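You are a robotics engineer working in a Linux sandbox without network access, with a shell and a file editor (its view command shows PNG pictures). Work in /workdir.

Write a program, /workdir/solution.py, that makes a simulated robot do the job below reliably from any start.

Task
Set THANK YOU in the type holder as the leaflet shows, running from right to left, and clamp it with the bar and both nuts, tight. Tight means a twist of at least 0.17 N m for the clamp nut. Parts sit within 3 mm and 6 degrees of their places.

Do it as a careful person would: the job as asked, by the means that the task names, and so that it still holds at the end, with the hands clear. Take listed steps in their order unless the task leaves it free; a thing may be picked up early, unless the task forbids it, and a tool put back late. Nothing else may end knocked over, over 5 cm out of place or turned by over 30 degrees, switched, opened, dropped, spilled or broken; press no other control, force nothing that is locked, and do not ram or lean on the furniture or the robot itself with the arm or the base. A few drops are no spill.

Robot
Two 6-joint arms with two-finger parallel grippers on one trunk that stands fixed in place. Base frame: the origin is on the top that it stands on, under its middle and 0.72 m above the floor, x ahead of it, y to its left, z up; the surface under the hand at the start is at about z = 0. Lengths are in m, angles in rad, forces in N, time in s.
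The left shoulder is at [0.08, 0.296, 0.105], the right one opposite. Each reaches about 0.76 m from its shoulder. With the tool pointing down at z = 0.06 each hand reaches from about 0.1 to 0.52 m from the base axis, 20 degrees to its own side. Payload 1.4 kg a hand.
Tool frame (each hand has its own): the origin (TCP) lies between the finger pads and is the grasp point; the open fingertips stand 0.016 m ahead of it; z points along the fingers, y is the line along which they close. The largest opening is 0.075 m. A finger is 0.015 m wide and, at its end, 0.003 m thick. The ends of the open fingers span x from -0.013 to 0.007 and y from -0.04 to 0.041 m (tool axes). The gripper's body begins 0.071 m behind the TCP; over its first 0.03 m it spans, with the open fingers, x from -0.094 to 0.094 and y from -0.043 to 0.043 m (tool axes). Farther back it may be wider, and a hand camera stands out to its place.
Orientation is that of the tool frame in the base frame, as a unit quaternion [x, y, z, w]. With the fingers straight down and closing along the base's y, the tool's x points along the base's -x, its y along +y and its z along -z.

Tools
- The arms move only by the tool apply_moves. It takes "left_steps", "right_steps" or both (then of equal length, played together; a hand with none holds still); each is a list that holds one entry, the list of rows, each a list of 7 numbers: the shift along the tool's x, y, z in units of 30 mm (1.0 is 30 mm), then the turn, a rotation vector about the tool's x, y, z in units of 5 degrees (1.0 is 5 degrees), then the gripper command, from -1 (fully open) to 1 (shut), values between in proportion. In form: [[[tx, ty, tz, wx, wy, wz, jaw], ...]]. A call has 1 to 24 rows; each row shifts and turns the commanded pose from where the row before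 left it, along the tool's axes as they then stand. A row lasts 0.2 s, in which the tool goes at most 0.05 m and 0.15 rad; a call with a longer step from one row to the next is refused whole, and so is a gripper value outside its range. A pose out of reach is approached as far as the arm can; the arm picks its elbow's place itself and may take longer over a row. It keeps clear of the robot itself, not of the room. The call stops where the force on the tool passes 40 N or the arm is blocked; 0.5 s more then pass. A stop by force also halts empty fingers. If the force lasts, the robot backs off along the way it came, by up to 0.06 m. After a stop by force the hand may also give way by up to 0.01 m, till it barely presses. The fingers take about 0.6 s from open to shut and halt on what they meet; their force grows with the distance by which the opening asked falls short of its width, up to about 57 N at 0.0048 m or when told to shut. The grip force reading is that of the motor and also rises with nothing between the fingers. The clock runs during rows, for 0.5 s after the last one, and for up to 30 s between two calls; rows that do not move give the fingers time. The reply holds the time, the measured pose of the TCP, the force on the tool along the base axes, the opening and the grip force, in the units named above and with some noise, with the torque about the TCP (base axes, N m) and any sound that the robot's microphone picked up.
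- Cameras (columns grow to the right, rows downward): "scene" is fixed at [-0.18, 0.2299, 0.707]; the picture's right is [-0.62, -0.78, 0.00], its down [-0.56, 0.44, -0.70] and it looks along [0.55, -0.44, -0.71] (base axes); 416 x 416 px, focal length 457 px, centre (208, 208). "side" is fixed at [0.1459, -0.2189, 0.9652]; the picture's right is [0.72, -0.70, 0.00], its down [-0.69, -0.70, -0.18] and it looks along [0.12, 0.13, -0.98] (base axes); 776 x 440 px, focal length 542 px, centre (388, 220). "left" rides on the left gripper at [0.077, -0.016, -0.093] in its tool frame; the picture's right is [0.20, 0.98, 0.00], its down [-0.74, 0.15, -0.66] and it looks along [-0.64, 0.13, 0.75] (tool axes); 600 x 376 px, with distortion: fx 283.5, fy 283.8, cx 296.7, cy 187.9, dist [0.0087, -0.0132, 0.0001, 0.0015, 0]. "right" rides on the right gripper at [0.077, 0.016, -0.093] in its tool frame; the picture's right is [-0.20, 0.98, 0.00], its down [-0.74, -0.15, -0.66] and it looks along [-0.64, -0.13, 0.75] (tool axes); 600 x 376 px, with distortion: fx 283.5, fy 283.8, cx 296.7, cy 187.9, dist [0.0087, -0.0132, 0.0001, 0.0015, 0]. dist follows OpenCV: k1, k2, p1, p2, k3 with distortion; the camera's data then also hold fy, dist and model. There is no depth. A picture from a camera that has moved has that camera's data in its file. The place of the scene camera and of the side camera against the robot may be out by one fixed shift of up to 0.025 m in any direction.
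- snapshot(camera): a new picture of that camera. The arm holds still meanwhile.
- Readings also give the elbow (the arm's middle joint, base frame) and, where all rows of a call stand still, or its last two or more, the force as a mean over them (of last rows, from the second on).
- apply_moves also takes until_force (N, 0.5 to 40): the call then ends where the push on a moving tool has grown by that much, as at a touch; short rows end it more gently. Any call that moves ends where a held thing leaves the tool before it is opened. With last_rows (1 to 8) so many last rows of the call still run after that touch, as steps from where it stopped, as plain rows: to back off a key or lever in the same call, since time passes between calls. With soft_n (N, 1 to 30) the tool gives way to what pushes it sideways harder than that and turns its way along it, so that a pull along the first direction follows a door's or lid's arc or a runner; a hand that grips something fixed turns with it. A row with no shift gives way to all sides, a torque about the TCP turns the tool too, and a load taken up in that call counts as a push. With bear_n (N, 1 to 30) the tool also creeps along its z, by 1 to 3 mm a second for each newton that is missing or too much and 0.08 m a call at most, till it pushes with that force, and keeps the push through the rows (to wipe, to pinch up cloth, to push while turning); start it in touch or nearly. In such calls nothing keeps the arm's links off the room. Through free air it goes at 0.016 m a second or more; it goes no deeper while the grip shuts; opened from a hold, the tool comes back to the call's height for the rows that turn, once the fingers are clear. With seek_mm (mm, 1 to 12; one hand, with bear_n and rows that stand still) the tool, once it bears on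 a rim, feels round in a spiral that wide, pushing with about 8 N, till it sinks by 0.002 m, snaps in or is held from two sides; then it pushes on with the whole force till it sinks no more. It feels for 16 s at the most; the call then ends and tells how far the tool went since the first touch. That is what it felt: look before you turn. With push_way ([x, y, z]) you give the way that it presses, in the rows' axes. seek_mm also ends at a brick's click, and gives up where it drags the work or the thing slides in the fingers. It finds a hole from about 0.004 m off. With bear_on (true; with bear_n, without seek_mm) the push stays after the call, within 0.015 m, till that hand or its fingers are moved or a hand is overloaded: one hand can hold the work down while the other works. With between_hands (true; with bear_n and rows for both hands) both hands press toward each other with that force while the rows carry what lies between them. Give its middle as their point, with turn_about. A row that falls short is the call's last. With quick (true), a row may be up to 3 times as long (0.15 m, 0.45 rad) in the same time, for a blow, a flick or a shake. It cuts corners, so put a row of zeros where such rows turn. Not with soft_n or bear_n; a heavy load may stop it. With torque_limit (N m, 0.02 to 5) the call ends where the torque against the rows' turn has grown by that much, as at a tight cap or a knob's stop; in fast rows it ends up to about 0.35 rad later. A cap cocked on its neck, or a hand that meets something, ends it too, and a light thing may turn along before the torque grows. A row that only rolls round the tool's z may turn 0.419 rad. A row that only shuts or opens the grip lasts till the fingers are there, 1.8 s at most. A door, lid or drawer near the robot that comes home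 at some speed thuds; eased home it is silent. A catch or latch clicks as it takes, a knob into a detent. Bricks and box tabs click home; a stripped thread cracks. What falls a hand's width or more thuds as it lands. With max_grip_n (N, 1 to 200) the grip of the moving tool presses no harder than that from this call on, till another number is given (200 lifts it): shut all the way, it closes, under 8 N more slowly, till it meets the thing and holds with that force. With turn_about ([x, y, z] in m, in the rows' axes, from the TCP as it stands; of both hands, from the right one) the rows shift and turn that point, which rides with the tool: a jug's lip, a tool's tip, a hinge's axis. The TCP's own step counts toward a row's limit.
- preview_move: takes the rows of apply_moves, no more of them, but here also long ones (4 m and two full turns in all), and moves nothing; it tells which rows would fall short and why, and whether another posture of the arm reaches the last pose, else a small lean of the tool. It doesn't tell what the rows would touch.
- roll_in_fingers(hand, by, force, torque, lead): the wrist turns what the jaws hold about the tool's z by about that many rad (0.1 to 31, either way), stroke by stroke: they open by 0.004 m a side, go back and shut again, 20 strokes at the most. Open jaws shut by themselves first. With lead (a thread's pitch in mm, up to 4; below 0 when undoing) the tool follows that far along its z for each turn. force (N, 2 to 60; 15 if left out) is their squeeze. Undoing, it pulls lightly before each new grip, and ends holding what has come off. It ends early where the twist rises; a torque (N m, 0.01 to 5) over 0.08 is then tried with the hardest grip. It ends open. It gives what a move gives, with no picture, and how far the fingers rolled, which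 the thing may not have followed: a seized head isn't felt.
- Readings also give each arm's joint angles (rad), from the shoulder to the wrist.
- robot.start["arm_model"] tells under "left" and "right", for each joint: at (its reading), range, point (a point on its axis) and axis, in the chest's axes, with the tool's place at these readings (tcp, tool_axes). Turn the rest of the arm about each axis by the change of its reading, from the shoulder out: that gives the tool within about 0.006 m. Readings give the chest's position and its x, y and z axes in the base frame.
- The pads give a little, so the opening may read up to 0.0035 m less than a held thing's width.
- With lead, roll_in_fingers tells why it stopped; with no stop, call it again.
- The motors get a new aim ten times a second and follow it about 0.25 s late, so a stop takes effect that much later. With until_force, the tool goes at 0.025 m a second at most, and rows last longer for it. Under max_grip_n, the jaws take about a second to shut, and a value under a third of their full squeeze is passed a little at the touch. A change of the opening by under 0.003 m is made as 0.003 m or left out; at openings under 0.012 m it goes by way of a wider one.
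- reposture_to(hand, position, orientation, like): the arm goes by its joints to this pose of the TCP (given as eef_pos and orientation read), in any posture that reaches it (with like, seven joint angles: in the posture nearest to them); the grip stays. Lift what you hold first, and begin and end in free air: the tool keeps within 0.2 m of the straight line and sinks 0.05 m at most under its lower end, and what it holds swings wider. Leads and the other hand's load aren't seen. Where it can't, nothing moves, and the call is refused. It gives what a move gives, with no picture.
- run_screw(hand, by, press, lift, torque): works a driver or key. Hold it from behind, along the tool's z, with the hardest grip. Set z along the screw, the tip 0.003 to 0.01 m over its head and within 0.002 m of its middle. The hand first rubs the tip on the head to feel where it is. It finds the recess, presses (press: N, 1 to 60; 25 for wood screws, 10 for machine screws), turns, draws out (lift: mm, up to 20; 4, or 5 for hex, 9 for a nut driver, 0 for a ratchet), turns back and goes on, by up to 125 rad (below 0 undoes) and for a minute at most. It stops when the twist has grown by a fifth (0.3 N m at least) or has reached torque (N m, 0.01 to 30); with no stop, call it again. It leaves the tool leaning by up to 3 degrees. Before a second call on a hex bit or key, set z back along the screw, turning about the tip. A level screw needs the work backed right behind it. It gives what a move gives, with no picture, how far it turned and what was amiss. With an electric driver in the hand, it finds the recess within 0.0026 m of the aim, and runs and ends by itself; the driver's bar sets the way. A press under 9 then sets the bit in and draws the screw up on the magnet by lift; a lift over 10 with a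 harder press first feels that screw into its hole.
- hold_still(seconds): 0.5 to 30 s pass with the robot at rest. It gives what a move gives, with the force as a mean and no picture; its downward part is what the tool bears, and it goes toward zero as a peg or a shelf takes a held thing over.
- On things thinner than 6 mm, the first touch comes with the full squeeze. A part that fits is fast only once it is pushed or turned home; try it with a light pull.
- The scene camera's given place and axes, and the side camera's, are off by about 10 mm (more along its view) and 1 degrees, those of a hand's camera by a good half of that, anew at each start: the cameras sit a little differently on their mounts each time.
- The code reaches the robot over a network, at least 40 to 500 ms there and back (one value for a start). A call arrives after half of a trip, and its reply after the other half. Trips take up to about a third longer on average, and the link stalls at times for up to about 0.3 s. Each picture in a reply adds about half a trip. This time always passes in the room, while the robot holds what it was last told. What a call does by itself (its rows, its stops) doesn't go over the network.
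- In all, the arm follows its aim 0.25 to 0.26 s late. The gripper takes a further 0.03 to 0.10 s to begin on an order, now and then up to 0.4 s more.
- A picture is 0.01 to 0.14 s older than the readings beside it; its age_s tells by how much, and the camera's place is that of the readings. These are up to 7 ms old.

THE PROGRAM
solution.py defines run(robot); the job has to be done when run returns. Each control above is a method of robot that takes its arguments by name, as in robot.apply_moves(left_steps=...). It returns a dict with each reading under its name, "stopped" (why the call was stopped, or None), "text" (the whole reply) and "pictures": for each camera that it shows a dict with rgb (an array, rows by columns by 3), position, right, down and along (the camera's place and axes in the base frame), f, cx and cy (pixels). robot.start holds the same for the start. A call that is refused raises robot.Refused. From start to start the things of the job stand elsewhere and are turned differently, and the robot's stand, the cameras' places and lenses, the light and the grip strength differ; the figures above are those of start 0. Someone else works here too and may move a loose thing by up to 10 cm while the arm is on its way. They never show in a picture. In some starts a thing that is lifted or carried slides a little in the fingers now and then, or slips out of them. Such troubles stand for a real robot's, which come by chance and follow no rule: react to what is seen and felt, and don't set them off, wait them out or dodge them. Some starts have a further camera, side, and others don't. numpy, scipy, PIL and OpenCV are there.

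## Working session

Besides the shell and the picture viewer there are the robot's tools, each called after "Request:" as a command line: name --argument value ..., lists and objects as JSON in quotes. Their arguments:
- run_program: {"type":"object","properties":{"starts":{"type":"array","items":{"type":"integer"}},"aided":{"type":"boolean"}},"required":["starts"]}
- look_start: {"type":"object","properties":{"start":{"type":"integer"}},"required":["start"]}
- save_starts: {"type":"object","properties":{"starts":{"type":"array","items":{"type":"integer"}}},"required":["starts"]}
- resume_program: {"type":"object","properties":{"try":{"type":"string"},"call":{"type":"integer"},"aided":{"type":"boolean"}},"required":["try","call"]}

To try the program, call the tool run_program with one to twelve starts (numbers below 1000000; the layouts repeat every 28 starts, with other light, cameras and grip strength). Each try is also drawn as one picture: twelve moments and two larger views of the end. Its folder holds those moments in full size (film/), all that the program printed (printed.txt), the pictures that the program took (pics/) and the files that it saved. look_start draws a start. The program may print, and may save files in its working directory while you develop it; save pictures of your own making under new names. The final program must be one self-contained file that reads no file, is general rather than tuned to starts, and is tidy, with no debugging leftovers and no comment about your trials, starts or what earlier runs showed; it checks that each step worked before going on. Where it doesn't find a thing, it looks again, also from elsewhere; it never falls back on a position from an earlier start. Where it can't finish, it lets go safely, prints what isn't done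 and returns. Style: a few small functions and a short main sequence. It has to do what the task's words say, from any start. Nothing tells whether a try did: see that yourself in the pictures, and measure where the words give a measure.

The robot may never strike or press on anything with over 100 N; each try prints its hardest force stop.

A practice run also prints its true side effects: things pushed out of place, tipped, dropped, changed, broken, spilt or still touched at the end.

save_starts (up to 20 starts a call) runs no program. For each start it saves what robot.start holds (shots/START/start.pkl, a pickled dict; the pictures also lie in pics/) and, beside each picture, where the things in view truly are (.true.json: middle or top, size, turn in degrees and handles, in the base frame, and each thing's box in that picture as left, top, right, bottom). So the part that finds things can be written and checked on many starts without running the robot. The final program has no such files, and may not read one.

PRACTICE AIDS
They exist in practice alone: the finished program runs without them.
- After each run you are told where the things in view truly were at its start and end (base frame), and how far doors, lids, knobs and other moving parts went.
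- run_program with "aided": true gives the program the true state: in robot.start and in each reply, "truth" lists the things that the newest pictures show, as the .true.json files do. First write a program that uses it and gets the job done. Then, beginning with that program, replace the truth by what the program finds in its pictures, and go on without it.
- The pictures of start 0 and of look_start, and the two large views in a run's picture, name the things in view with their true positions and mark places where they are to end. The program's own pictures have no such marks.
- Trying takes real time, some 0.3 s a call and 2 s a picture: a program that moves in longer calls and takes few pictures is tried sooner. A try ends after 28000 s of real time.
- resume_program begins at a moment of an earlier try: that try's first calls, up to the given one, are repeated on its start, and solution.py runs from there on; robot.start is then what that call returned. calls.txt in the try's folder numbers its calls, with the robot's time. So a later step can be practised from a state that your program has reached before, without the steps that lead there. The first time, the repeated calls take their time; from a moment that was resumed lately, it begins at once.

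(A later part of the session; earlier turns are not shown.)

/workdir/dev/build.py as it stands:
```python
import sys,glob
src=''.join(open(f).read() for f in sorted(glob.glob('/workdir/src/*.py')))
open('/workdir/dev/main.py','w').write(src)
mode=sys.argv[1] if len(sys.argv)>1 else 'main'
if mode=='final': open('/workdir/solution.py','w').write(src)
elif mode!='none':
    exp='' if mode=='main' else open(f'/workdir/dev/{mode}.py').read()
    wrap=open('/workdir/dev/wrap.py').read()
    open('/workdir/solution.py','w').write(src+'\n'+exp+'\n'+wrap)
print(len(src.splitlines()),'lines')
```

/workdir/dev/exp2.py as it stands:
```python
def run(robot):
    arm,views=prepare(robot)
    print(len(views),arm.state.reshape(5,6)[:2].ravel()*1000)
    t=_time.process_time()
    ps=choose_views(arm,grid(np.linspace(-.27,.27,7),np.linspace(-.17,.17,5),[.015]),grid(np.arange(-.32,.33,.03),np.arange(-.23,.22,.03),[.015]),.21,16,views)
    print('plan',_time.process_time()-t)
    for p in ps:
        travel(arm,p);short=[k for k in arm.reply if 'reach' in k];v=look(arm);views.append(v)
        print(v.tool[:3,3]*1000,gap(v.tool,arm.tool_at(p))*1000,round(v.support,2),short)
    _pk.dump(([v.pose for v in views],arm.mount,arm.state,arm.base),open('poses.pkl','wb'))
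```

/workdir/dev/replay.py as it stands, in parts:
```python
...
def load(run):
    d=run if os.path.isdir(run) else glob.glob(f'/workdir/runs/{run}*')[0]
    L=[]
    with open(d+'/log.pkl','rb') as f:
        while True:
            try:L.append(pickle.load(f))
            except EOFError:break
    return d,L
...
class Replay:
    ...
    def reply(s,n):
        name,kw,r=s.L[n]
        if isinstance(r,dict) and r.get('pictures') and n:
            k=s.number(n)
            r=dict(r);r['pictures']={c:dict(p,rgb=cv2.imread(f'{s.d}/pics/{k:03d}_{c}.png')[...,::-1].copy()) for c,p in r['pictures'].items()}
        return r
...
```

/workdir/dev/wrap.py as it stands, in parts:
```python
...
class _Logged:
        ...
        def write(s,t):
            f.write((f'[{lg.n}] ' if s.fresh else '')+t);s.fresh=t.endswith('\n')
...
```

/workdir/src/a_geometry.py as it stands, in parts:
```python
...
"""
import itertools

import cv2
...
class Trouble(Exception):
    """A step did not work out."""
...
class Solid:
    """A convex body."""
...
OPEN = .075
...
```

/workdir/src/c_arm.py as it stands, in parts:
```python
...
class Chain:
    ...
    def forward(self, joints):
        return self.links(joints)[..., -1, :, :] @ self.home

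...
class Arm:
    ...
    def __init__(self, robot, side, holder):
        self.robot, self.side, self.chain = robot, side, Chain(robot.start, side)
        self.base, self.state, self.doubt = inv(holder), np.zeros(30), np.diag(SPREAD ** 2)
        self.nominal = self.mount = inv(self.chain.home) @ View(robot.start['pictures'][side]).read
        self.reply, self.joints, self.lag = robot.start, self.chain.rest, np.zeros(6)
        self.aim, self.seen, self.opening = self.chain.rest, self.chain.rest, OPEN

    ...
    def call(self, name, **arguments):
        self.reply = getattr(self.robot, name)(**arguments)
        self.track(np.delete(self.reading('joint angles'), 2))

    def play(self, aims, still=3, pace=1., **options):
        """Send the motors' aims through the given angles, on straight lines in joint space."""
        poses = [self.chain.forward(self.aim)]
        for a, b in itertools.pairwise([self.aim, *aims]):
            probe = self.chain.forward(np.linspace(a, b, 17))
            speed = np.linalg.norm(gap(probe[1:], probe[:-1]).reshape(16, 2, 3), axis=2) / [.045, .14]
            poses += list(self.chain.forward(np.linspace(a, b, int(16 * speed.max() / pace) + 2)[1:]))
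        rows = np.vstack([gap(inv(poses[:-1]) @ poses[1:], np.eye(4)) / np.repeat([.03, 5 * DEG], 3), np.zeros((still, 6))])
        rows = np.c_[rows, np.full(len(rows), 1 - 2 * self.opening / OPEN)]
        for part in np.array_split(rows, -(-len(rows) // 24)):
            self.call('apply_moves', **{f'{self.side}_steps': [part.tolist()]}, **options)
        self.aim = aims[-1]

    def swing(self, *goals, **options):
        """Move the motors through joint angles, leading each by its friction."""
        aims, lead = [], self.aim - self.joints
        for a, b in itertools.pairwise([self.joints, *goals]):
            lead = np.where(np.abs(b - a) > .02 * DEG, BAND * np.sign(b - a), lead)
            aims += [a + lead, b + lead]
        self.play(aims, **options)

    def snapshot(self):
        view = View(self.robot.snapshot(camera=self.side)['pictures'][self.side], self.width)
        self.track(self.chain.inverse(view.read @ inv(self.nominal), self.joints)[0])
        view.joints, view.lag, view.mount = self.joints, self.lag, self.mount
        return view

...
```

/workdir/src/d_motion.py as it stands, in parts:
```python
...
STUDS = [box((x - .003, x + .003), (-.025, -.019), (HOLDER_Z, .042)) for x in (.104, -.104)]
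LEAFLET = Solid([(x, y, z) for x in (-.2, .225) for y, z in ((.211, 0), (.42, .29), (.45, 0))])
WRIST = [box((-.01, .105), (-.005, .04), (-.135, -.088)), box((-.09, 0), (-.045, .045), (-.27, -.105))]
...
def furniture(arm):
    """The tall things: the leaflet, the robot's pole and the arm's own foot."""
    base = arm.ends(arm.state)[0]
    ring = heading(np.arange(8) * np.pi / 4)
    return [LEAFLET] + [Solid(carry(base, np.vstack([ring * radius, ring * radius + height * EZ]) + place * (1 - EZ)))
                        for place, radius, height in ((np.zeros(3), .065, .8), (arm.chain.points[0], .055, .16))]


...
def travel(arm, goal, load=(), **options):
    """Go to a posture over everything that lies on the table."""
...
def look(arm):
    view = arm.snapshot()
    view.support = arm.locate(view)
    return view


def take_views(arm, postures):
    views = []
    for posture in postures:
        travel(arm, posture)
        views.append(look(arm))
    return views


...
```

```bash
cd /workdir; cat runs/011_start2/out.txt; cat runs/011_start0/out.txt; cd dev; python3 - <<'EOF'
from replay import *
d,L=load('011_start2')
for n,(name,kw,r) in enumerate(L):
    if isinstance(r,dict):
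        for t in r.get('truth',[]):
            if 'leaflet' in t['name'] or 'cloth' in t['name']: last=t
print(last,{t['name'] for e in L for t in e[2].get('truth',[])})
print(L[-2][2]['text'][-700:])
EOF
```

```text
[13] 6 [ 11.16  -7.44   0.55  23.66  -5.58   9.46  13.39  17.27   9.65 -45.17 -44.57 -27.35]
[13] plan 0.31389000300000003
[15] [ 84.73  94.85 102.68] [ 0.89 -1.22 -2.27 -4.28  4.72 -3.64] 0.65 []
[17] [221.83  39.52  82.19] [-1.4   0.49 -2.29 -2.16 11.    0.69] 0.76 []
[19] [225.54 122.34  83.41] [ 2.41 -0.99 -0.6   0.85 -0.57 -5.43] 0.65 []
[21] [  2.32  97.62 103.07] [ 0.26  0.64 -1.87 -4.28 -6.61  3.87] 0.7 []
[23] [-131.59  160.26   91.65] [-0.33 -0.49  1.29  4.39 -6.63  5.43] 0.69 []
[25] [-237.17  131.75   88.69] [ 0.88 -0.05 -2.28 -4.63 -1.66 -0.42] 0.78 []
[27] [-260.15  -10.41  102.14] [  1.45  -1.37  -2.97 -10.7  -12.56   3.08] 0.7 []
[29] [-170.26 -162.82  104.31] [  0.79  -0.74  -1.87  -4.83 -10.09  -1.33] 0.76 []
[31] [  -4.53 -158.45  111.07] [-13.61   4.29   5.24  14.4    4.9   -3.74] 0.68 ['right hand out of reach, approached as far as the arm can']
[34] [-227.34  -94.39   85.18] [-11.75   8.79  -0.3   -2.09 -20.38 -12.39] 0.82 []
[37] [167.74 -65.21 110.02] [-14.63   7.     4.7    8.75   3.83   4.76] 0.74 []
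[39] [ 175.89 -155.99  111.1 ] [-14.38   6.34   5.58   5.6   -2.35   0.28] 0.71 []
[41] [ 178.52 -164.81  106.44] [-14.25   5.8    1.07  -8.26  11.15   3.9 ] 0.74 []
[44] [160.92 163.14 106.2 ] [-11.56   3.98   2.42  -1.51  -2.74  -0.7 ] 0.69 []
[47] [-203.84   93.67  113.56] [-11.65   4.23   8.33  17.98  16.24   0.02] 0.76 []
[49] [-24.19 -77.8  110.73] [-12.43   2.52   5.16   4.7    2.6    3.12] 0.77 []
[13] 6 [ 17.63 -14.64  -1.65  10.04  -6.47  34.25  28.84   6.07  -1.83  16.94  34.1   53.07]
[13] plan 0.28637566000000003
[15] [177.96  12.46 106.28] [ 0.51 -0.96 -1.86 -1.72  6.37 -1.28] 0.74 []
[17] [219.14 157.66  95.25] [-2.33  1.97  1.46  8.66  5.71  4.22] 0.74 []
[19] [268.12  11.07 105.32] [-0.16 -1.92 -1.8  -4.73  8.55 -2.29] 0.65 []
[21] [ 83.81  97.17 110.24] [-2.47 -1.83  2.38 -0.1   2.28 10.34] 0.69 []
[23] [-10.96 102.02 104.65] [-7.14  3.81 -2.31 -0.35  9.81 17.67] 0.72 []
[25] [-66.88 147.16  97.32] [ -1.46  -1.23  -3.99 -14.47  -1.82  10.52] 0.79 []
[27] [-182.6    10.    104.51] [  0.62  -3.3   -3.03 -14.55  -3.49   5.16] 0.8 []
[29] [-151.57   79.74   85.05] [  0.59  -0.26  -0.08   8.95  10.77 -11.71] 0.83 []
[32] [ -81.99 -155.04  112.06] [ 1.48  3.28  3.78 22.83 -6.7   6.12] 0.68 []
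[34] [-144.37 -121.15   93.74] [ -0.43  -0.39  -0.75 -11.18  -4.52  10.23] 0.79 []
[36] [   6.39 -160.18  105.7 ] [ -0.09  -2.09  -2.72 -19.37   3.02   1.88] 0.71 []
[38] [  98.15 -158.01  106.57] [  1.62   0.56  -1.66 -10.89   8.64  -0.75] 0.69 []
[40] [ 185.91 -159.15  106.93] [-0.4  -0.65 -1.32 -3.21  5.23 -2.29] 0.69 []
[42] [ 217.51 -120.02   94.28] [ 1.62  0.23 -0.12 -0.95 -5.25  6.11] 0.62 []
[44] [-229.99   73.87   95.32] [-0.7   1.6  -2.08 -7.82 -3.43 13.6 ] 0.77 []
[46] [-226.09  -11.14   99.52] [ 1.17  0.58  1.35  4.23  3.69 -1.79] 0.77 []
{'name': 'foil type leaflet', 'centre': [0.595, -0.17, 0.133], 'size': [0.42, 0.193, 0.265], 'yaw': -89.0, 'tilt': 0, 'foot_top_z': [0.0, 0.265]} {'letter n type', 'letter h type', 'letter o type', 'foil type project board', 'letter u type', 'foil type leaflet', 'blank spacer', 'letter y type', 'clamp nut', 'type holder', 'letter k type', 'letter t type', 'letter a type', 'clamp bar'}
que: [-0.04, -0.01, -0.05]
left_gripper_width: 0.075
left_grip_force: 0.1
left_joint angles: [-1.381, -0.096, 0.0, 1.859, 1.37, 1.576, 0.017]
left_elbow: [0.059, 0.2949, 0.3679]
right_eef_pos: [0.2192, -0.235, 0.1103]
right_orientation: [0.963, -0.264, 0.048, 0.03]
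right_ft_force: [0.7, 2.6, 4.0]
right_mean force: [0.94, 1.97, 2.76]
right_wrist_torque: [-0.03, -0.07, -0.02]
right_gripper_width: 0.075
right_grip_force: 0.0
right_joint angles: [0.749, -0.487, 0.0, 2.271, 1.358, 1.682, -1.857]
right_elbow: [-0.0159, -0.37, 0.3379]
right joints allow a turn about the tool's z of: [4.363, -0.175]
chest position: [0.0001, 0.0, 0.1052]
chest axes: [[1.0, 0.0, 0.0], [0.0, 1.0, 0.0], [0.0, 0.0, 1.0]]
```

```bash
cd /workdir/dev; python3 - <<'EOF'
from replay import *
d,L=load('011_start2')
for n in (28,30):
    r=L[n][2];print(n,len(L[n][1]['right_steps'][0]),r['right_joint angles'],r['right_eef_pos'],r['right_orientation'],[ (k,r[k]) for k in r if 'reach' in k]);print(r['text'][-500:])
EOF
grep -h "leaflet" -r /workdir/shots/*/pics/*.true.json | head -2 | cut -c1-200
```

```text
28 24 [1.107, 0.056, 0.0, 1.868, 1.328, 1.541, 0.592] [0.1333, -0.0875, 0.1063] [-0.253, 0.966, -0.031, -0.048] []
0875, 0.1063]
right_orientation: [-0.253, 0.966, -0.031, -0.048]
right_ft_force: [0.6, -0.8, 1.9]
right_mean force: [-0.11, -0.54, 1.85]
right_wrist_torque: [-0.1, -0.03, -0.04]
right_gripper_width: 0.075
right_grip_force: 0.0
right_joint angles: [1.107, 0.056, 0.0, 1.868, 1.328, 1.541, 0.592]
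right_elbow: [0.0748, -0.2691, 0.3689]
right joints allow a turn about the tool's z of: [1.396, -2.793]
chest position: [0.0001, 0.0, 0.1052]
chest axes: [[1.0, 0.0, 0.0], [0.0, 1.0, 0.0], [0.0, 0.0, 1.0]]
30 17 [0.567, -0.445, 0.0, 2.246, 1.452, 1.597, 0.07] [0.135, -0.2537, 0.1119] [-0.247, 0.967, -0.03, -0.05] [('right hand out of reach, approached as far as the arm can', "row 10 (row 10: the arm would meet the robot's body; short by 0.015 m and 0.0 rad)")]
right_wrist_torque: [0.11, -0.03, -0.05]
right_gripper_width: 0.075
right_grip_force: 0.1
right_joint angles: [0.567, -0.445, 0.0, 2.246, 1.452, 1.597, 0.07]
right_elbow: [-0.0189, -0.35, 0.343]
right hand out of reach, approached as far as the arm can: row 10 (row 10: the arm would meet the robot's body; short by 0.015 m and 0.0 rad)
right joints allow a turn about the tool's z of: [0.349, 0.0]
chest position: [0.0001, 0.0, 0.1052]
chest axes: [[1.0, 0.0, 0.0], [0.0, 1.0, 0.0], [0.0, 0.0, 1.0]]
```

```bash
cd /workdir; python3 - <<'EOF'
s=open('src/c_arm.py').read()
s=s.replace("""            self.call('apply_moves', **{f'{self.side}_steps': [part.tolist()]}, **options)
        self.aim = aims[-1]
""","""            self.call('apply_moves', **{f'{self.side}_steps': [part.tolist()]}, **options)
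            cut = self.reply['stopped'] or next((key for key in self.reply if 'out of reach' in key), None)
            if cut:
                self.aim, self.adrift = self.joints, True
                raise Trouble(cut)
        self.aim = aims[-1]

    def anchor(self):
        \"\"\"After a call was cut short, make the commanded pose known again.\"\"\"
        if self.adrift:
            pose, joints = self.chain.forward(self.joints), self.joints
            with contextlib.suppress(self.robot.Refused):
                self.call('reposture_to', hand=self.side, position=pose[:3, 3].tolist(), like=np.insert(joints, 2, 0).tolist(),
                          orientation=Rotation.from_matrix(pose[:3, :3]).as_quat().tolist())
                self.aim, self.adrift = joints, False
""")
s=s.replace("""        aims, lead = [], self.aim - self.joints
""","""        self.anchor()
        aims, lead = [], self.aim - self.joints
""")
s=s.replace("self.aim, self.seen, self.opening = self.chain.rest, self.chain.rest, OPEN","self.aim, self.seen, self.opening, self.adrift = self.chain.rest, self.chain.rest, OPEN, True")
open('src/c_arm.py','w').write(s)
s=open('src/a_geometry.py').read()
s=s.replace("import itertools\n","import contextlib\nimport itertools\n")
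open('src/a_geometry.py','w').write(s)
s=open('src/d_motion.py').read()
s=s.replace("(arm.chain.points[0], .055, .16)","(arm.chain.points[0], .055, .3)")
s=s.replace("""LEAFLET = Solid([(x, y, z) for x in (-.2, .225) for y, z in ((.211, 0), (.42, .29), (.45, 0))])""","""LEAFLET = Solid([(x, y, z) for x in (-.33, .3) for y, z in ((.209, 0), (.4, .265), (.42, 0))])""")
s=s.replace("""        travel(arm, posture)
        views.append(look(arm))
""","""        with contextlib.suppress(Trouble):
            travel(arm, posture)
        views.append(look(arm))
""")
open('src/d_motion.py','w').write(s)
s=open('dev/exp2.py').read()
s=s.replace("        travel(arm,p);short","        try:travel(arm,p)\n        except Trouble as e:print('CUT',e,arm.reply['text'][-400:-200])\n        short")
open('dev/exp2.py','w').write(s)
EOF
python3 dev/build.py exp2
```

```text
668 lines
```

Request:
run_program --starts '[4,5,12,13,15,23,26,27]'

```text
start 4: the program ran to its end; ended at 98 s after 50 calls; force stops 0; side effects: none; picture: runs/012_start4/film.png
truly, at the start (base frame, m): type holder middle [0.311, -0.113, 0.025], turned -45.0 degrees; blank spacer middle [0.062, -0.147, 0.01], turned 112.0 degrees; letter t type middle [0.503, -0.274, 0.02], turned -37.0 degrees; letter h type middle [0.203, 0.019, 0.02], turned -45.0 degrees; letter a type middle [0.401, -0.263, 0.02], turned -45.0 degrees; letter n type middle [0.465, -0.151, 0.02], turned -132.0 degrees; letter k type middle [0.168, 0.055, 0.02], turned -45.0 degrees; blank spacer middle [0.21, 0.097, 0.018], turned -45.0 degrees; letter y type middle [0.437, -0.299, 0.02], turned -45.0 degrees; letter o type middle [0.145, -0.041, 0.02], turned -47.0 degrees; letter u type middle [0.246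, 0.062, 0.02], turned -45.0 degrees; blank spacer middle [0.592, -0.241, 0.005], turned 90.0 degrees; clamp bar middle [0.46, 0.019, 0.007], turned 133.0 degrees; clamp nut middle [0.279, 0.112, 0.012], turned -45.0 degrees; clamp nut middle [0.531, -0.194, 0.012], turned -29.0 degrees; foil type project board middle [0.343, -0.081, 0.009], turned -45.0 degrees
truly, at the end (base frame, m): type holder middle [0.311, -0.113, 0.025], turned -45.0 degrees; blank spacer middle [0.062, -0.147, 0.01], turned 112.0 degrees; letter t type middle [0.503, -0.274, 0.02], turned -37.0 degrees; letter h type middle [0.203, 0.019, 0.02], turned -45.0 degrees; letter a type middle [0.401, -0.263, 0.02], turned -45.0 degrees; letter n type middle [0.465, -0.151, 0.02], turned -132.0 degrees; letter k type middle [0.168, 0.055, 0.02], turned -45.0 degrees; blank spacer middle [0.21, 0.097, 0.018], turned -45.0 degrees; letter y type middle [0.49, -0.236, 0.02], turned -49.0 degrees; letter o type middle [0.145, -0.041, 0.02], turned -47.0 degrees; letter u type middle [0.246, 0.062, 0.02], turned -45.0 degrees; blank spacer middle [0.592, -0.241, 0.005], turned 90.0 degrees; clamp bar middle [0.46, 0.019, 0.007], turned 133.0 degrees; clamp nut middle [0.279, 0.112, 0.012], turned -45.0 degrees; clamp nut middle [0.531, -0.194, 0.012], turned -29.0 degrees; foil type project board middle [0.343, -0.081, 0.009], turned -45.0 degrees
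real 84 cpu 5 | [50] [-159.43   88.95   86.2 ] [ -1.01   0.75  -5.94 -21.7   -2.75  -0.48] 0.85 []

start 5: the program ran to its end; ended at 100 s after 48 calls; force stops 0; side effects: none; picture: runs/012_start5/film.png
truly, at the start (base frame, m): type holder middle [0.311, -0.113, 0.025], turned -45.0 degrees; blank spacer middle [0.116, -0.121, 0.01], turned 152.0 degrees; letter t type middle [0.555, -0.271, 0.007], turned 135.0 degrees; letter h type middle [0.203, 0.019, 0.02], turned -45.0 degrees; letter a type middle [0.383, -0.269, 0.02], turned -44.0 degrees; letter n type middle [0.515, -0.149, 0.02], turned 127.0 degrees; letter k type middle [0.168, 0.055, 0.02], turned -45.0 degrees; blank spacer middle [0.244, 0.237, 0.01], turned 114.0 degrees; letter y type middle [0.414, -0.287, 0.02], turned 177.0 degrees; letter o type middle [0.185, -0.029, 0.02], turned 54.0 degrees; letter u type middle [0.267, 0.054, 0.02], turned -3.0 degrees; blank spacer middle [0.498, -0.268, 0.018], turned 12.0 degrees; clamp bar middle [0.417, -0.026, 0.023], turned -22.0 degrees; clamp nut middle [0.327, 0.134, 0.004], turned -108.0 degrees; clamp nut middle [0.53, -0.097, 0.012], turned 92.0 degrees; foil type project board middle [0.343, -0.081, 0.009], turned -45.0 degrees
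truly, at the end (base frame, m): type holder middle [0.311, -0.113, 0.025], turned -45.0 degrees; blank spacer middle [0.116, -0.121, 0.01], turned 152.0 degrees; letter t type middle [0.555, -0.271, 0.007], turned 135.0 degrees; letter h type middle [0.203, 0.019, 0.02], turned -45.0 degrees; letter a type middle [0.383, -0.269, 0.02], turned -44.0 degrees; letter n type middle [0.515, -0.149, 0.02], turned 127.0 degrees; letter k type middle [0.168, 0.055, 0.02], turned -45.0 degrees; blank spacer middle [0.244, 0.237, 0.01], turned 114.0 degrees; letter y type middle [0.414, -0.287, 0.02], turned 177.0 degrees; letter o type middle [0.185, -0.029, 0.02], turned 54.0 degrees; letter u type middle [0.267, 0.054, 0.02], turned -3.0 degrees; blank spacer middle [0.498, -0.268, 0.018], turned 12.0 degrees; clamp bar middle [0.417, -0.026, 0.023], turned -22.0 degrees; clamp nut middle [0.327, 0.134, 0.004], turned -108.0 degrees; clamp nut middle [0.53, -0.097, 0.012], turned 92.0 degrees; foil type project board middle [0.343, -0.081, 0.009], turned -45.0 degrees
real 83 cpu 5 | [48] [-197.07   12.7   107.97] [-0.34 -0.32 -2.73 -4.58 -6.47  9.65] 0.72 []

start 12: the program ran to its end; ended at 95 s after 48 calls; force stops 0; side effects: none; picture: runs/012_start12/film.png
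truly, at the start (base frame, m): type holder middle [0.311, -0.113, 0.025], turned -45.0 degrees; blank spacer middle [0.153, -0.092, 0.005], turned -16.0 degrees; letter t type middle [0.479, -0.256, 0.02], turned -45.0 degrees; letter h type middle [0.199, -0.002, 0.02], turned -179.0 degrees; letter a type middle [0.384, -0.262, 0.02], turned -69.0 degrees; letter n type middle [0.512, -0.164, 0.02], turned -75.0 degrees; letter k type middle [0.168, 0.055, 0.02], turned -45.0 degrees; blank spacer middle [0.21, 0.097, 0.018], turned -45.0 degrees; letter y type middle [0.437, -0.299, 0.02], turned -45.0 degrees; letter o type middle [0.161, -0.023, 0.02], turned -45.0 degrees; letter u type middle [0.256, 0.038, 0.02], turned 72.0 degrees; blank spacer middle [0.605, -0.227, 0.005], turned -78.0 degrees; clamp bar middle [0.395, -0.016, 0.014], turned 102.0 degrees; clamp nut middle [0.291, 0.093, 0.012], turned -12.0 degrees; clamp nut middle [0.538, -0.093, 0.01], turned 75.0 degrees; foil type project board middle [0.343, -0.081, 0.009], turned -45.0 degrees
truly, at the end (base frame, m): type holder middle [0.311, -0.113, 0.025], turned -45.0 degrees; blank spacer middle [0.153, -0.092, 0.005], turned -16.0 degrees; letter t type middle [0.479, -0.256, 0.02], turned -45.0 degrees; letter h type middle [0.199, -0.002, 0.02], turned -179.0 degrees; letter a type middle [0.384, -0.262, 0.02], turned -69.0 degrees; letter n type middle [0.512, -0.164, 0.02], turned -75.0 degrees; letter k type middle [0.168, 0.055, 0.02], turned -45.0 degrees; blank spacer middle [0.21, 0.097, 0.018], turned -45.0 degrees; letter y type middle [0.437, -0.299, 0.02], turned -45.0 degrees; letter o type middle [0.161, -0.023, 0.02], turned -45.0 degrees; letter u type middle [0.311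, 0.0, 0.02], turned 72.0 degrees; blank spacer middle [0.605, -0.227, 0.005], turned -78.0 degrees; clamp bar middle [0.395, -0.016, 0.014], turned 102.0 degrees; clamp nut middle [0.291, 0.093, 0.012], turned -12.0 degrees; clamp nut middle [0.538, -0.093, 0.01], turned 75.0 degrees; foil type project board middle [0.343, -0.081, 0.009], turned -45.0 degrees
real 80 cpu 5 | [48] [-152.31   80.36   82.99] [-0.55 -1.24 -5.35 -2.29 -1.33 -7.91] 0.73 []

start 13: the program ran to its end; ended at 107 s after 51 calls; force stops 0; side effects: none; picture: runs/012_start13/film.png
truly, at the start (base frame, m): type holder middle [0.311, -0.184, 0.025], turned -45.0 degrees; blank spacer middle [0.096, -0.095, 0.01], turned -124.0 degrees; letter t type middle [0.493, -0.314, 0.02], turned -104.0 degrees; letter h type middle [0.203, -0.051, 0.02], turned -45.0 degrees; letter a type middle [0.424, -0.322, 0.02], turned 60.0 degrees; letter n type middle [0.475, -0.256, 0.02], turned -51.0 degrees; letter k type middle [0.168, -0.016, 0.02], turned -45.0 degrees; blank spacer middle [0.21, 0.027, 0.018], turned -45.0 degrees; letter y type middle [0.424, -0.391, 0.02], turned 15.0 degrees; letter o type middle [0.17, -0.118, 0.02], turned 118.0 degrees; letter u type middle [0.244, -0.017, 0.02], turned -158.0 degrees; blank spacer middle [0.537, -0.348, 0.01], turned 131.0 degrees; clamp bar middle [0.376, -0.101, 0.021], turned -62.0 degrees; clamp nut middle [0.327, 0.045, 0.011], turned -73.0 degrees; clamp nut middle [0.554, -0.179, 0.01], turned -141.0 degrees; foil type project board middle [0.343, -0.152, 0.009], turned -45.0 degrees
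truly, at the end (base frame, m): type holder middle [0.311, -0.184, 0.025], turned -45.0 degrees; blank spacer middle [0.096, -0.095, 0.01], turned -124.0 degrees; letter t type middle [0.493, -0.314, 0.02], turned -104.0 degrees; letter h type middle [0.203, -0.051, 0.02], turned -45.0 degrees; letter a type middle [0.424, -0.322, 0.02], turned 60.0 degrees; letter n type middle [0.475, -0.256, 0.02], turned -51.0 degrees; letter k type middle [0.168, -0.016, 0.02], turned -45.0 degrees; blank spacer middle [0.21, 0.027, 0.018], turned -45.0 degrees; letter y type middle [0.424, -0.391, 0.02], turned 15.0 degrees; letter o type middle [0.17, -0.118, 0.02], turned 118.0 degrees; letter u type middle [0.244, -0.017, 0.02], turned -158.0 degrees; blank spacer middle [0.537, -0.348, 0.01], turned 131.0 degrees; clamp bar middle [0.376, -0.101, 0.021], turned -62.0 degrees; clamp nut middle [0.327, 0.045, 0.011], turned -73.0 degrees; clamp nut middle [0.554, -0.179, 0.01], turned -141.0 degrees; foil type project board middle [0.343, -0.152, 0.009], turned -45.0 degrees
real 86 cpu 5 | [51] [ -4.39 150.35 103.42] [ 2.72 -2.9  -1.33 -5.12 -3.91 -3.28] 0.6 []

start 15: the program ran to its end; ended at 114 s after 51 calls; force stops 0; side effects: none; picture: runs/012_start15/film.png
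truly, at the start (base frame, m): type holder middle [0.276, -0.219, 0.025], turned -45.0 degrees; blank spacer middle [0.114, -0.233, 0.01], turned 69.0 degrees; letter t type middle [0.5, -0.399, 0.007], turned -140.0 degrees; letter h type middle [0.168, -0.087, 0.02], turned -45.0 degrees; letter a type middle [0.345, -0.383, 0.02], turned -53.0 degrees; letter n type middle [0.456, -0.316, 0.02], turned -168.0 degrees; letter k type middle [0.133, -0.051, 0.02], turned -45.0 degrees; blank spacer middle [0.226, 0.115, 0.01], turned -157.0 degrees; letter y type middle [0.403, -0.425, 0.02], turned 40.0 degrees; letter o type middle [0.126, -0.129, 0.02], turned -45.0 degrees; letter u type middle [0.231, -0.046, 0.02], turned -165.0 degrees; blank spacer middle [0.562, -0.283, 0.018], turned 54.0 degrees; clamp bar middle [0.349, -0.136, 0.024], turned -56.0 degrees; clamp nut middle [0.244, 0.006, 0.012], turned -45.0 degrees; clamp nut middle [0.483, -0.248, 0.012], turned -123.0 degrees; foil type project board middle [0.308, -0.187, 0.009], turned -45.0 degrees
truly, at the end (base frame, m): type holder middle [0.276, -0.219, 0.025], turned -45.0 degrees; blank spacer middle [0.114, -0.233, 0.01], turned 69.0 degrees; letter t type middle [0.5, -0.399, 0.007], turned -140.0 degrees; letter h type middle [0.168, -0.087, 0.02], turned -45.0 degrees; letter a type middle [0.345, -0.383, 0.02], turned -53.0 degrees; letter n type middle [0.456, -0.316, 0.02], turned -168.0 degrees; letter k type middle [0.133, -0.051, 0.02], turned -45.0 degrees; blank spacer middle [0.226, 0.115, 0.01], turned -157.0 degrees; letter y type middle [0.403, -0.425, 0.02], turned 40.0 degrees; letter o type middle [0.126, -0.129, 0.02], turned -45.0 degrees; letter u type middle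 [0.231, -0.046, 0.02], turned -165.0 degrees; blank spacer middle [0.562, -0.283, 0.018], turned 54.0 degrees; clamp bar middle [0.349, -0.136, 0.024], turned -56.0 degrees; clamp nut middle [0.244, 0.006, 0.012], turned -45.0 degrees; clamp nut middle [0.483, -0.248, 0.012], turned -123.0 degrees; foil type project board middle [0.308, -0.187, 0.009], turned -45.0 degrees
real 90 cpu 5 | [51] [-213.39 -117.55  108.81] [  0.53  -1.57   0.59 -11.72   4.27 -10.19] 0.81 []

start 23: the program ran to its end; ended at 110 s after 50 calls; force stops 0; side effects: none; picture: runs/012_start23/film.png
truly, at the start (base frame, m): type holder middle [0.311, -0.113, 0.025], turned -45.0 degrees; blank spacer middle [0.147, -0.078, 0.014], turned 161.0 degrees; letter t type middle [0.479, -0.256, 0.02], turned -45.0 degrees; letter h type middle [0.203, 0.019, 0.02], turned -45.0 degrees; letter a type middle [0.408, -0.235, 0.02], turned -148.0 degrees; letter n type middle [0.48, -0.206, 0.02], turned 173.0 degrees; letter k type middle [0.168, 0.055, 0.02], turned -45.0 degrees; blank spacer middle [0.21, 0.097, 0.018], turned -45.0 degrees; letter y type middle [0.43, -0.311, 0.02], turned -160.0 degrees; letter o type middle [0.161, -0.023, 0.02], turned -45.0 degrees; letter u type middle [0.283, 0.029, 0.02], turned 46.0 degrees; blank spacer middle [0.504, -0.274, 0.018], turned -46.0 degrees; clamp bar middle [0.396, -0.028, 0.024], turned -45.0 degrees; clamp nut middle [0.305, 0.161, 0.004], turned 132.0 degrees; clamp nut middle [0.564, -0.099, 0.004], turned -103.0 degrees; foil type project board middle [0.343, -0.081, 0.009], turned -45.0 degrees
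truly, at the end (base frame, m): type holder middle [0.311, -0.113, 0.025], turned -45.0 degrees; blank spacer middle [0.147, -0.078, 0.014], turned 161.0 degrees; letter t type middle [0.479, -0.256, 0.02], turned -45.0 degrees; letter h type middle [0.203, 0.019, 0.02], turned -45.0 degrees; letter a type middle [0.408, -0.235, 0.02], turned -148.0 degrees; letter n type middle [0.48, -0.206, 0.02], turned 173.0 degrees; letter k type middle [0.168, 0.055, 0.02], turned -45.0 degrees; blank spacer middle [0.21, 0.097, 0.018], turned -45.0 degrees; letter y type middle [0.43, -0.311, 0.02], turned -160.0 degrees; letter o type middle [0.161, -0.023, 0.02], turned -45.0 degrees; letter u type middle [0.283, 0.029, 0.02], turned 46.0 degrees; blank spacer middle [0.504, -0.274, 0.018], turned -46.0 degrees; clamp bar middle [0.396, -0.028, 0.024], turned -45.0 degrees; clamp nut middle [0.305, 0.161, 0.004], turned 132.0 degrees; clamp nut middle [0.564, -0.099, 0.004], turned -103.0 degrees; foil type project board middle [0.343, -0.081, 0.009], turned -45.0 degrees
real 90 cpu 5 | [50] [-195.73  -55.92  110.97] [  91.47  184.74   12.04 -306.17  138.18 -993.88] 0.76 ['right hand out of reach, approached as far as the arm can']

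start 26: the program ran to its end; ended at 127 s after 50 calls; force stops 0; side effects: none; picture: runs/012_start26/film.png
truly, at the start (base frame, m): type holder middle [0.311, -0.113, 0.025], turned -45.0 degrees; blank spacer middle [0.088, -0.081, 0.01], turned -6.0 degrees; letter t type middle [0.504, -0.318, 0.016], turned 34.0 degrees; letter h type middle [0.206, -0.005, 0.02], turned -137.0 degrees; letter a type middle [0.425, -0.26, 0.02], turned 45.0 degrees; letter n type middle [0.455, -0.157, 0.02], turned -162.0 degrees; letter k type middle [0.168, 0.055, 0.02], turned -45.0 degrees; blank spacer middle [0.28, 0.192, 0.01], turned 23.0 degrees; letter y type middle [0.443, -0.321, 0.02], turned 138.0 degrees; letter o type middle [0.161, -0.023, 0.02], turned -45.0 degrees; letter u type middle [0.266, 0.057, 0.02], turned -120.0 degrees; blank spacer middle [0.582, -0.169, 0.018], turned 7.0 degrees; clamp bar middle [0.447, 0.001, 0.011], turned -45.0 degrees; clamp nut middle [0.29, 0.092, 0.012], turned -163.0 degrees; clamp nut middle [0.476, -0.114, 0.012], turned -45.0 degrees; foil type project board middle [0.343, -0.081, 0.009], turned -45.0 degrees
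truly, at the end (base frame, m): type holder middle [0.311, -0.113, 0.025], turned -45.0 degrees; blank spacer middle [0.088, -0.081, 0.01], turned -6.0 degrees; letter t type middle [0.504, -0.318, 0.016], turned 34.0 degrees; letter h type middle [0.206, -0.005, 0.02], turned -137.0 degrees; letter a type middle [0.425, -0.26, 0.02], turned 45.0 degrees; letter n type middle [0.455, -0.157, 0.02], turned -162.0 degrees; letter k type middle [0.168, 0.055, 0.02], turned -45.0 degrees; blank spacer middle [0.28, 0.192, 0.01], turned 23.0 degrees; letter y type middle [0.443, -0.321, 0.02], turned 138.0 degrees; letter o type middle [0.161, -0.023, 0.02], turned -45.0 degrees; letter u type middle [0.266, 0.057, 0.02], turned -120.0 degrees; blank spacer middle [0.582, -0.169, 0.018], turned 7.0 degrees; clamp bar middle [0.447, 0.001, 0.011], turned -45.0 degrees; clamp nut middle [0.29, 0.092, 0.012], turned -163.0 degrees; clamp nut middle [0.476, -0.114, 0.012], turned -45.0 degrees; foil type leaflet middle [0.552, 0.099, 0.133], turned -47.0 degrees
real 99 cpu 5 | [50] [-133.5   171.45  102.63] [ 0.78  2.03  2.49  2.    7.19 -3.17] 0.73 []

start 27: the program ran to its end; ended at 129 s after 52 calls; force stops 0; side effects: none; picture: runs/012_start27/film.png
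truly, at the start (base frame, m): type holder middle [0.276, -0.219, 0.025], turned -45.0 degrees; blank spacer middle [0.082, -0.16, 0.005], turned -147.0 degrees; letter t type middle [0.465, -0.361, 0.02], turned 87.0 degrees; letter h type middle [0.168, -0.087, 0.02], turned -45.0 degrees; letter a type middle [0.366, -0.369, 0.02], turned -45.0 degrees; letter n type middle [0.416, -0.289, 0.02], turned -140.0 degrees; letter k type middle [0.133, -0.051, 0.02], turned -45.0 degrees; blank spacer middle [0.175, -0.009, 0.018], turned -45.0 degrees; letter y type middle [0.401, -0.405, 0.02], turned -45.0 degrees; letter o type middle [0.126, -0.129, 0.02], turned -45.0 degrees; letter u type middle [0.236, -0.054, 0.02], turned -12.0 degrees; blank spacer middle [0.544, -0.323, 0.018], turned 110.0 degrees; clamp bar middle [0.424, -0.136, 0.014], turned -49.0 degrees; clamp nut middle [0.281, 0.021, 0.011], turned -36.0 degrees; clamp nut middle [0.489, -0.171, 0.004], turned 175.0 degrees; foil type project board middle [0.308, -0.187, 0.009], turned -45.0 degrees
truly, at the end (base frame, m): type holder middle [0.276, -0.219, 0.025], turned -45.0 degrees; blank spacer middle [0.082, -0.16, 0.005], turned -147.0 degrees; letter t type middle [0.465, -0.361, 0.02], turned 87.0 degrees; letter h type middle [0.168, -0.087, 0.02], turned -45.0 degrees; letter a type middle [0.366, -0.369, 0.02], turned -45.0 degrees; letter n type middle [0.416, -0.289, 0.02], turned -140.0 degrees; letter k type middle [0.133, -0.051, 0.02], turned -45.0 degrees; blank spacer middle [0.175, -0.009, 0.018], turned -45.0 degrees; letter y type middle [0.401, -0.405, 0.02], turned -45.0 degrees; letter o type middle [0.126, -0.129, 0.02], turned -45.0 degrees; letter u type middle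 [0.236, -0.054, 0.02], turned -12.0 degrees; blank spacer middle [0.544, -0.323, 0.018], turned 110.0 degrees; clamp bar middle [0.424, -0.136, 0.014], turned -49.0 degrees; clamp nut middle [0.281, 0.021, 0.011], turned -36.0 degrees; clamp nut middle [0.489, -0.171, 0.004], turned 175.0 degrees; foil type project board middle [0.308, -0.187, 0.009], turned -45.0 degrees
real 100 cpu 5 | [52] [-238.22 -128.27  112.66] [  2.82   5.19   4.54  12.74  -5.38 -14.46] 0.53 ['right hand out of reach, approached as far as the arm can']
```

```bash
cd /workdir; grep -h -A1 "CUT" runs/012_*/out.txt | cut -c1-330; cd dev; python3 - <<'EOF'
from replay import *
for f in sorted(glob.glob('/workdir/runs/012_*')):
    d,L=load(f)
    for n,(name,kw,r) in enumerate(L):
        if isinstance(r,str):print(f,n,name,r);continue
        k=[r[k] for k in r if 'out of reach' in k]
        if k:print(f[-8:],n,r['right_joint angles'],r['right_eef_pos'],k)
EOF
```

```text
[31] CUT right hand out of reach, approached as far as the arm can nt angles: [1.018, -0.382, 0.0, 2.224, 1.445, 1.539, 0.48]
right_elbow: [0.0189, -0.367, 0.35]
--
[49] CUT right hand out of reach, approached as far as the arm can t_joint angles: [1.649, 0.01, 0.0, 1.922, 1.22, 1.887, -1.998]
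right_elbow: [0.058, -0.277, 0.3691]
--
[46] CUT right hand out of reach, approached as far as the arm can int angles: [1.518, 0.756, 0.0, 0.981, 1.19, 1.927, -1.861]
right_elbow: [0.0702, -0.0989, 0.297]
--
[51] CUT right hand out of reach, approached as far as the arm can les: [1.372, -0.937, 0.0, 2.496, 1.201, 1.443, 1.515]
right_elbow: [0.022, -0.4889, 0.2608]
--
[46] CUT right hand out of reach, approached as far as the arm can gles: [1.499, 0.794, 0.0, 0.878, 1.274, 1.929, -1.801]
right_elbow: [0.0749, -0.092, 0.2896]
_start13 31 [1.018, -0.382, 0.0, 2.224, 1.445, 1.539, 0.48] [0.091, -0.2011, 0.111] ["row 8 (row 8: the arm would meet the robot's body; short by 0.006 m and 0.017 rad)"]
_start23 49 [1.649, 0.01, 0.0, 1.922, 1.22, 1.887, -1.998] [0.127, -0.0049, 0.1185] ["row 5 (row 5: the arm would meet the robot's body; short by 0.015 m and 0.07 rad)"]
_start26 46 [1.518, 0.756, 0.0, 0.981, 1.19, 1.927, -1.861] [0.1839, 0.2049, 0.1081] ['row 11 (row 11: the arm would meet the other arm; short by 0.01 m and 0.052 rad)']
_start27 51 [1.372, -0.937, 0.0, 2.496, 1.201, 1.443, 1.515] [0.0235, -0.1536, 0.1068] ["row 10 (row 10: the arm would meet the robot's body; short by 0.005 m and 0.035 rad)"]
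2_start4 46 [1.499, 0.794, 0.0, 0.878, 1.274, 1.929, -1.801] [0.1949, 0.2011, 0.1157] ['row 11 (row 11: the arm would meet the other arm; short by 0.02 m and 0.105 rad)']
```

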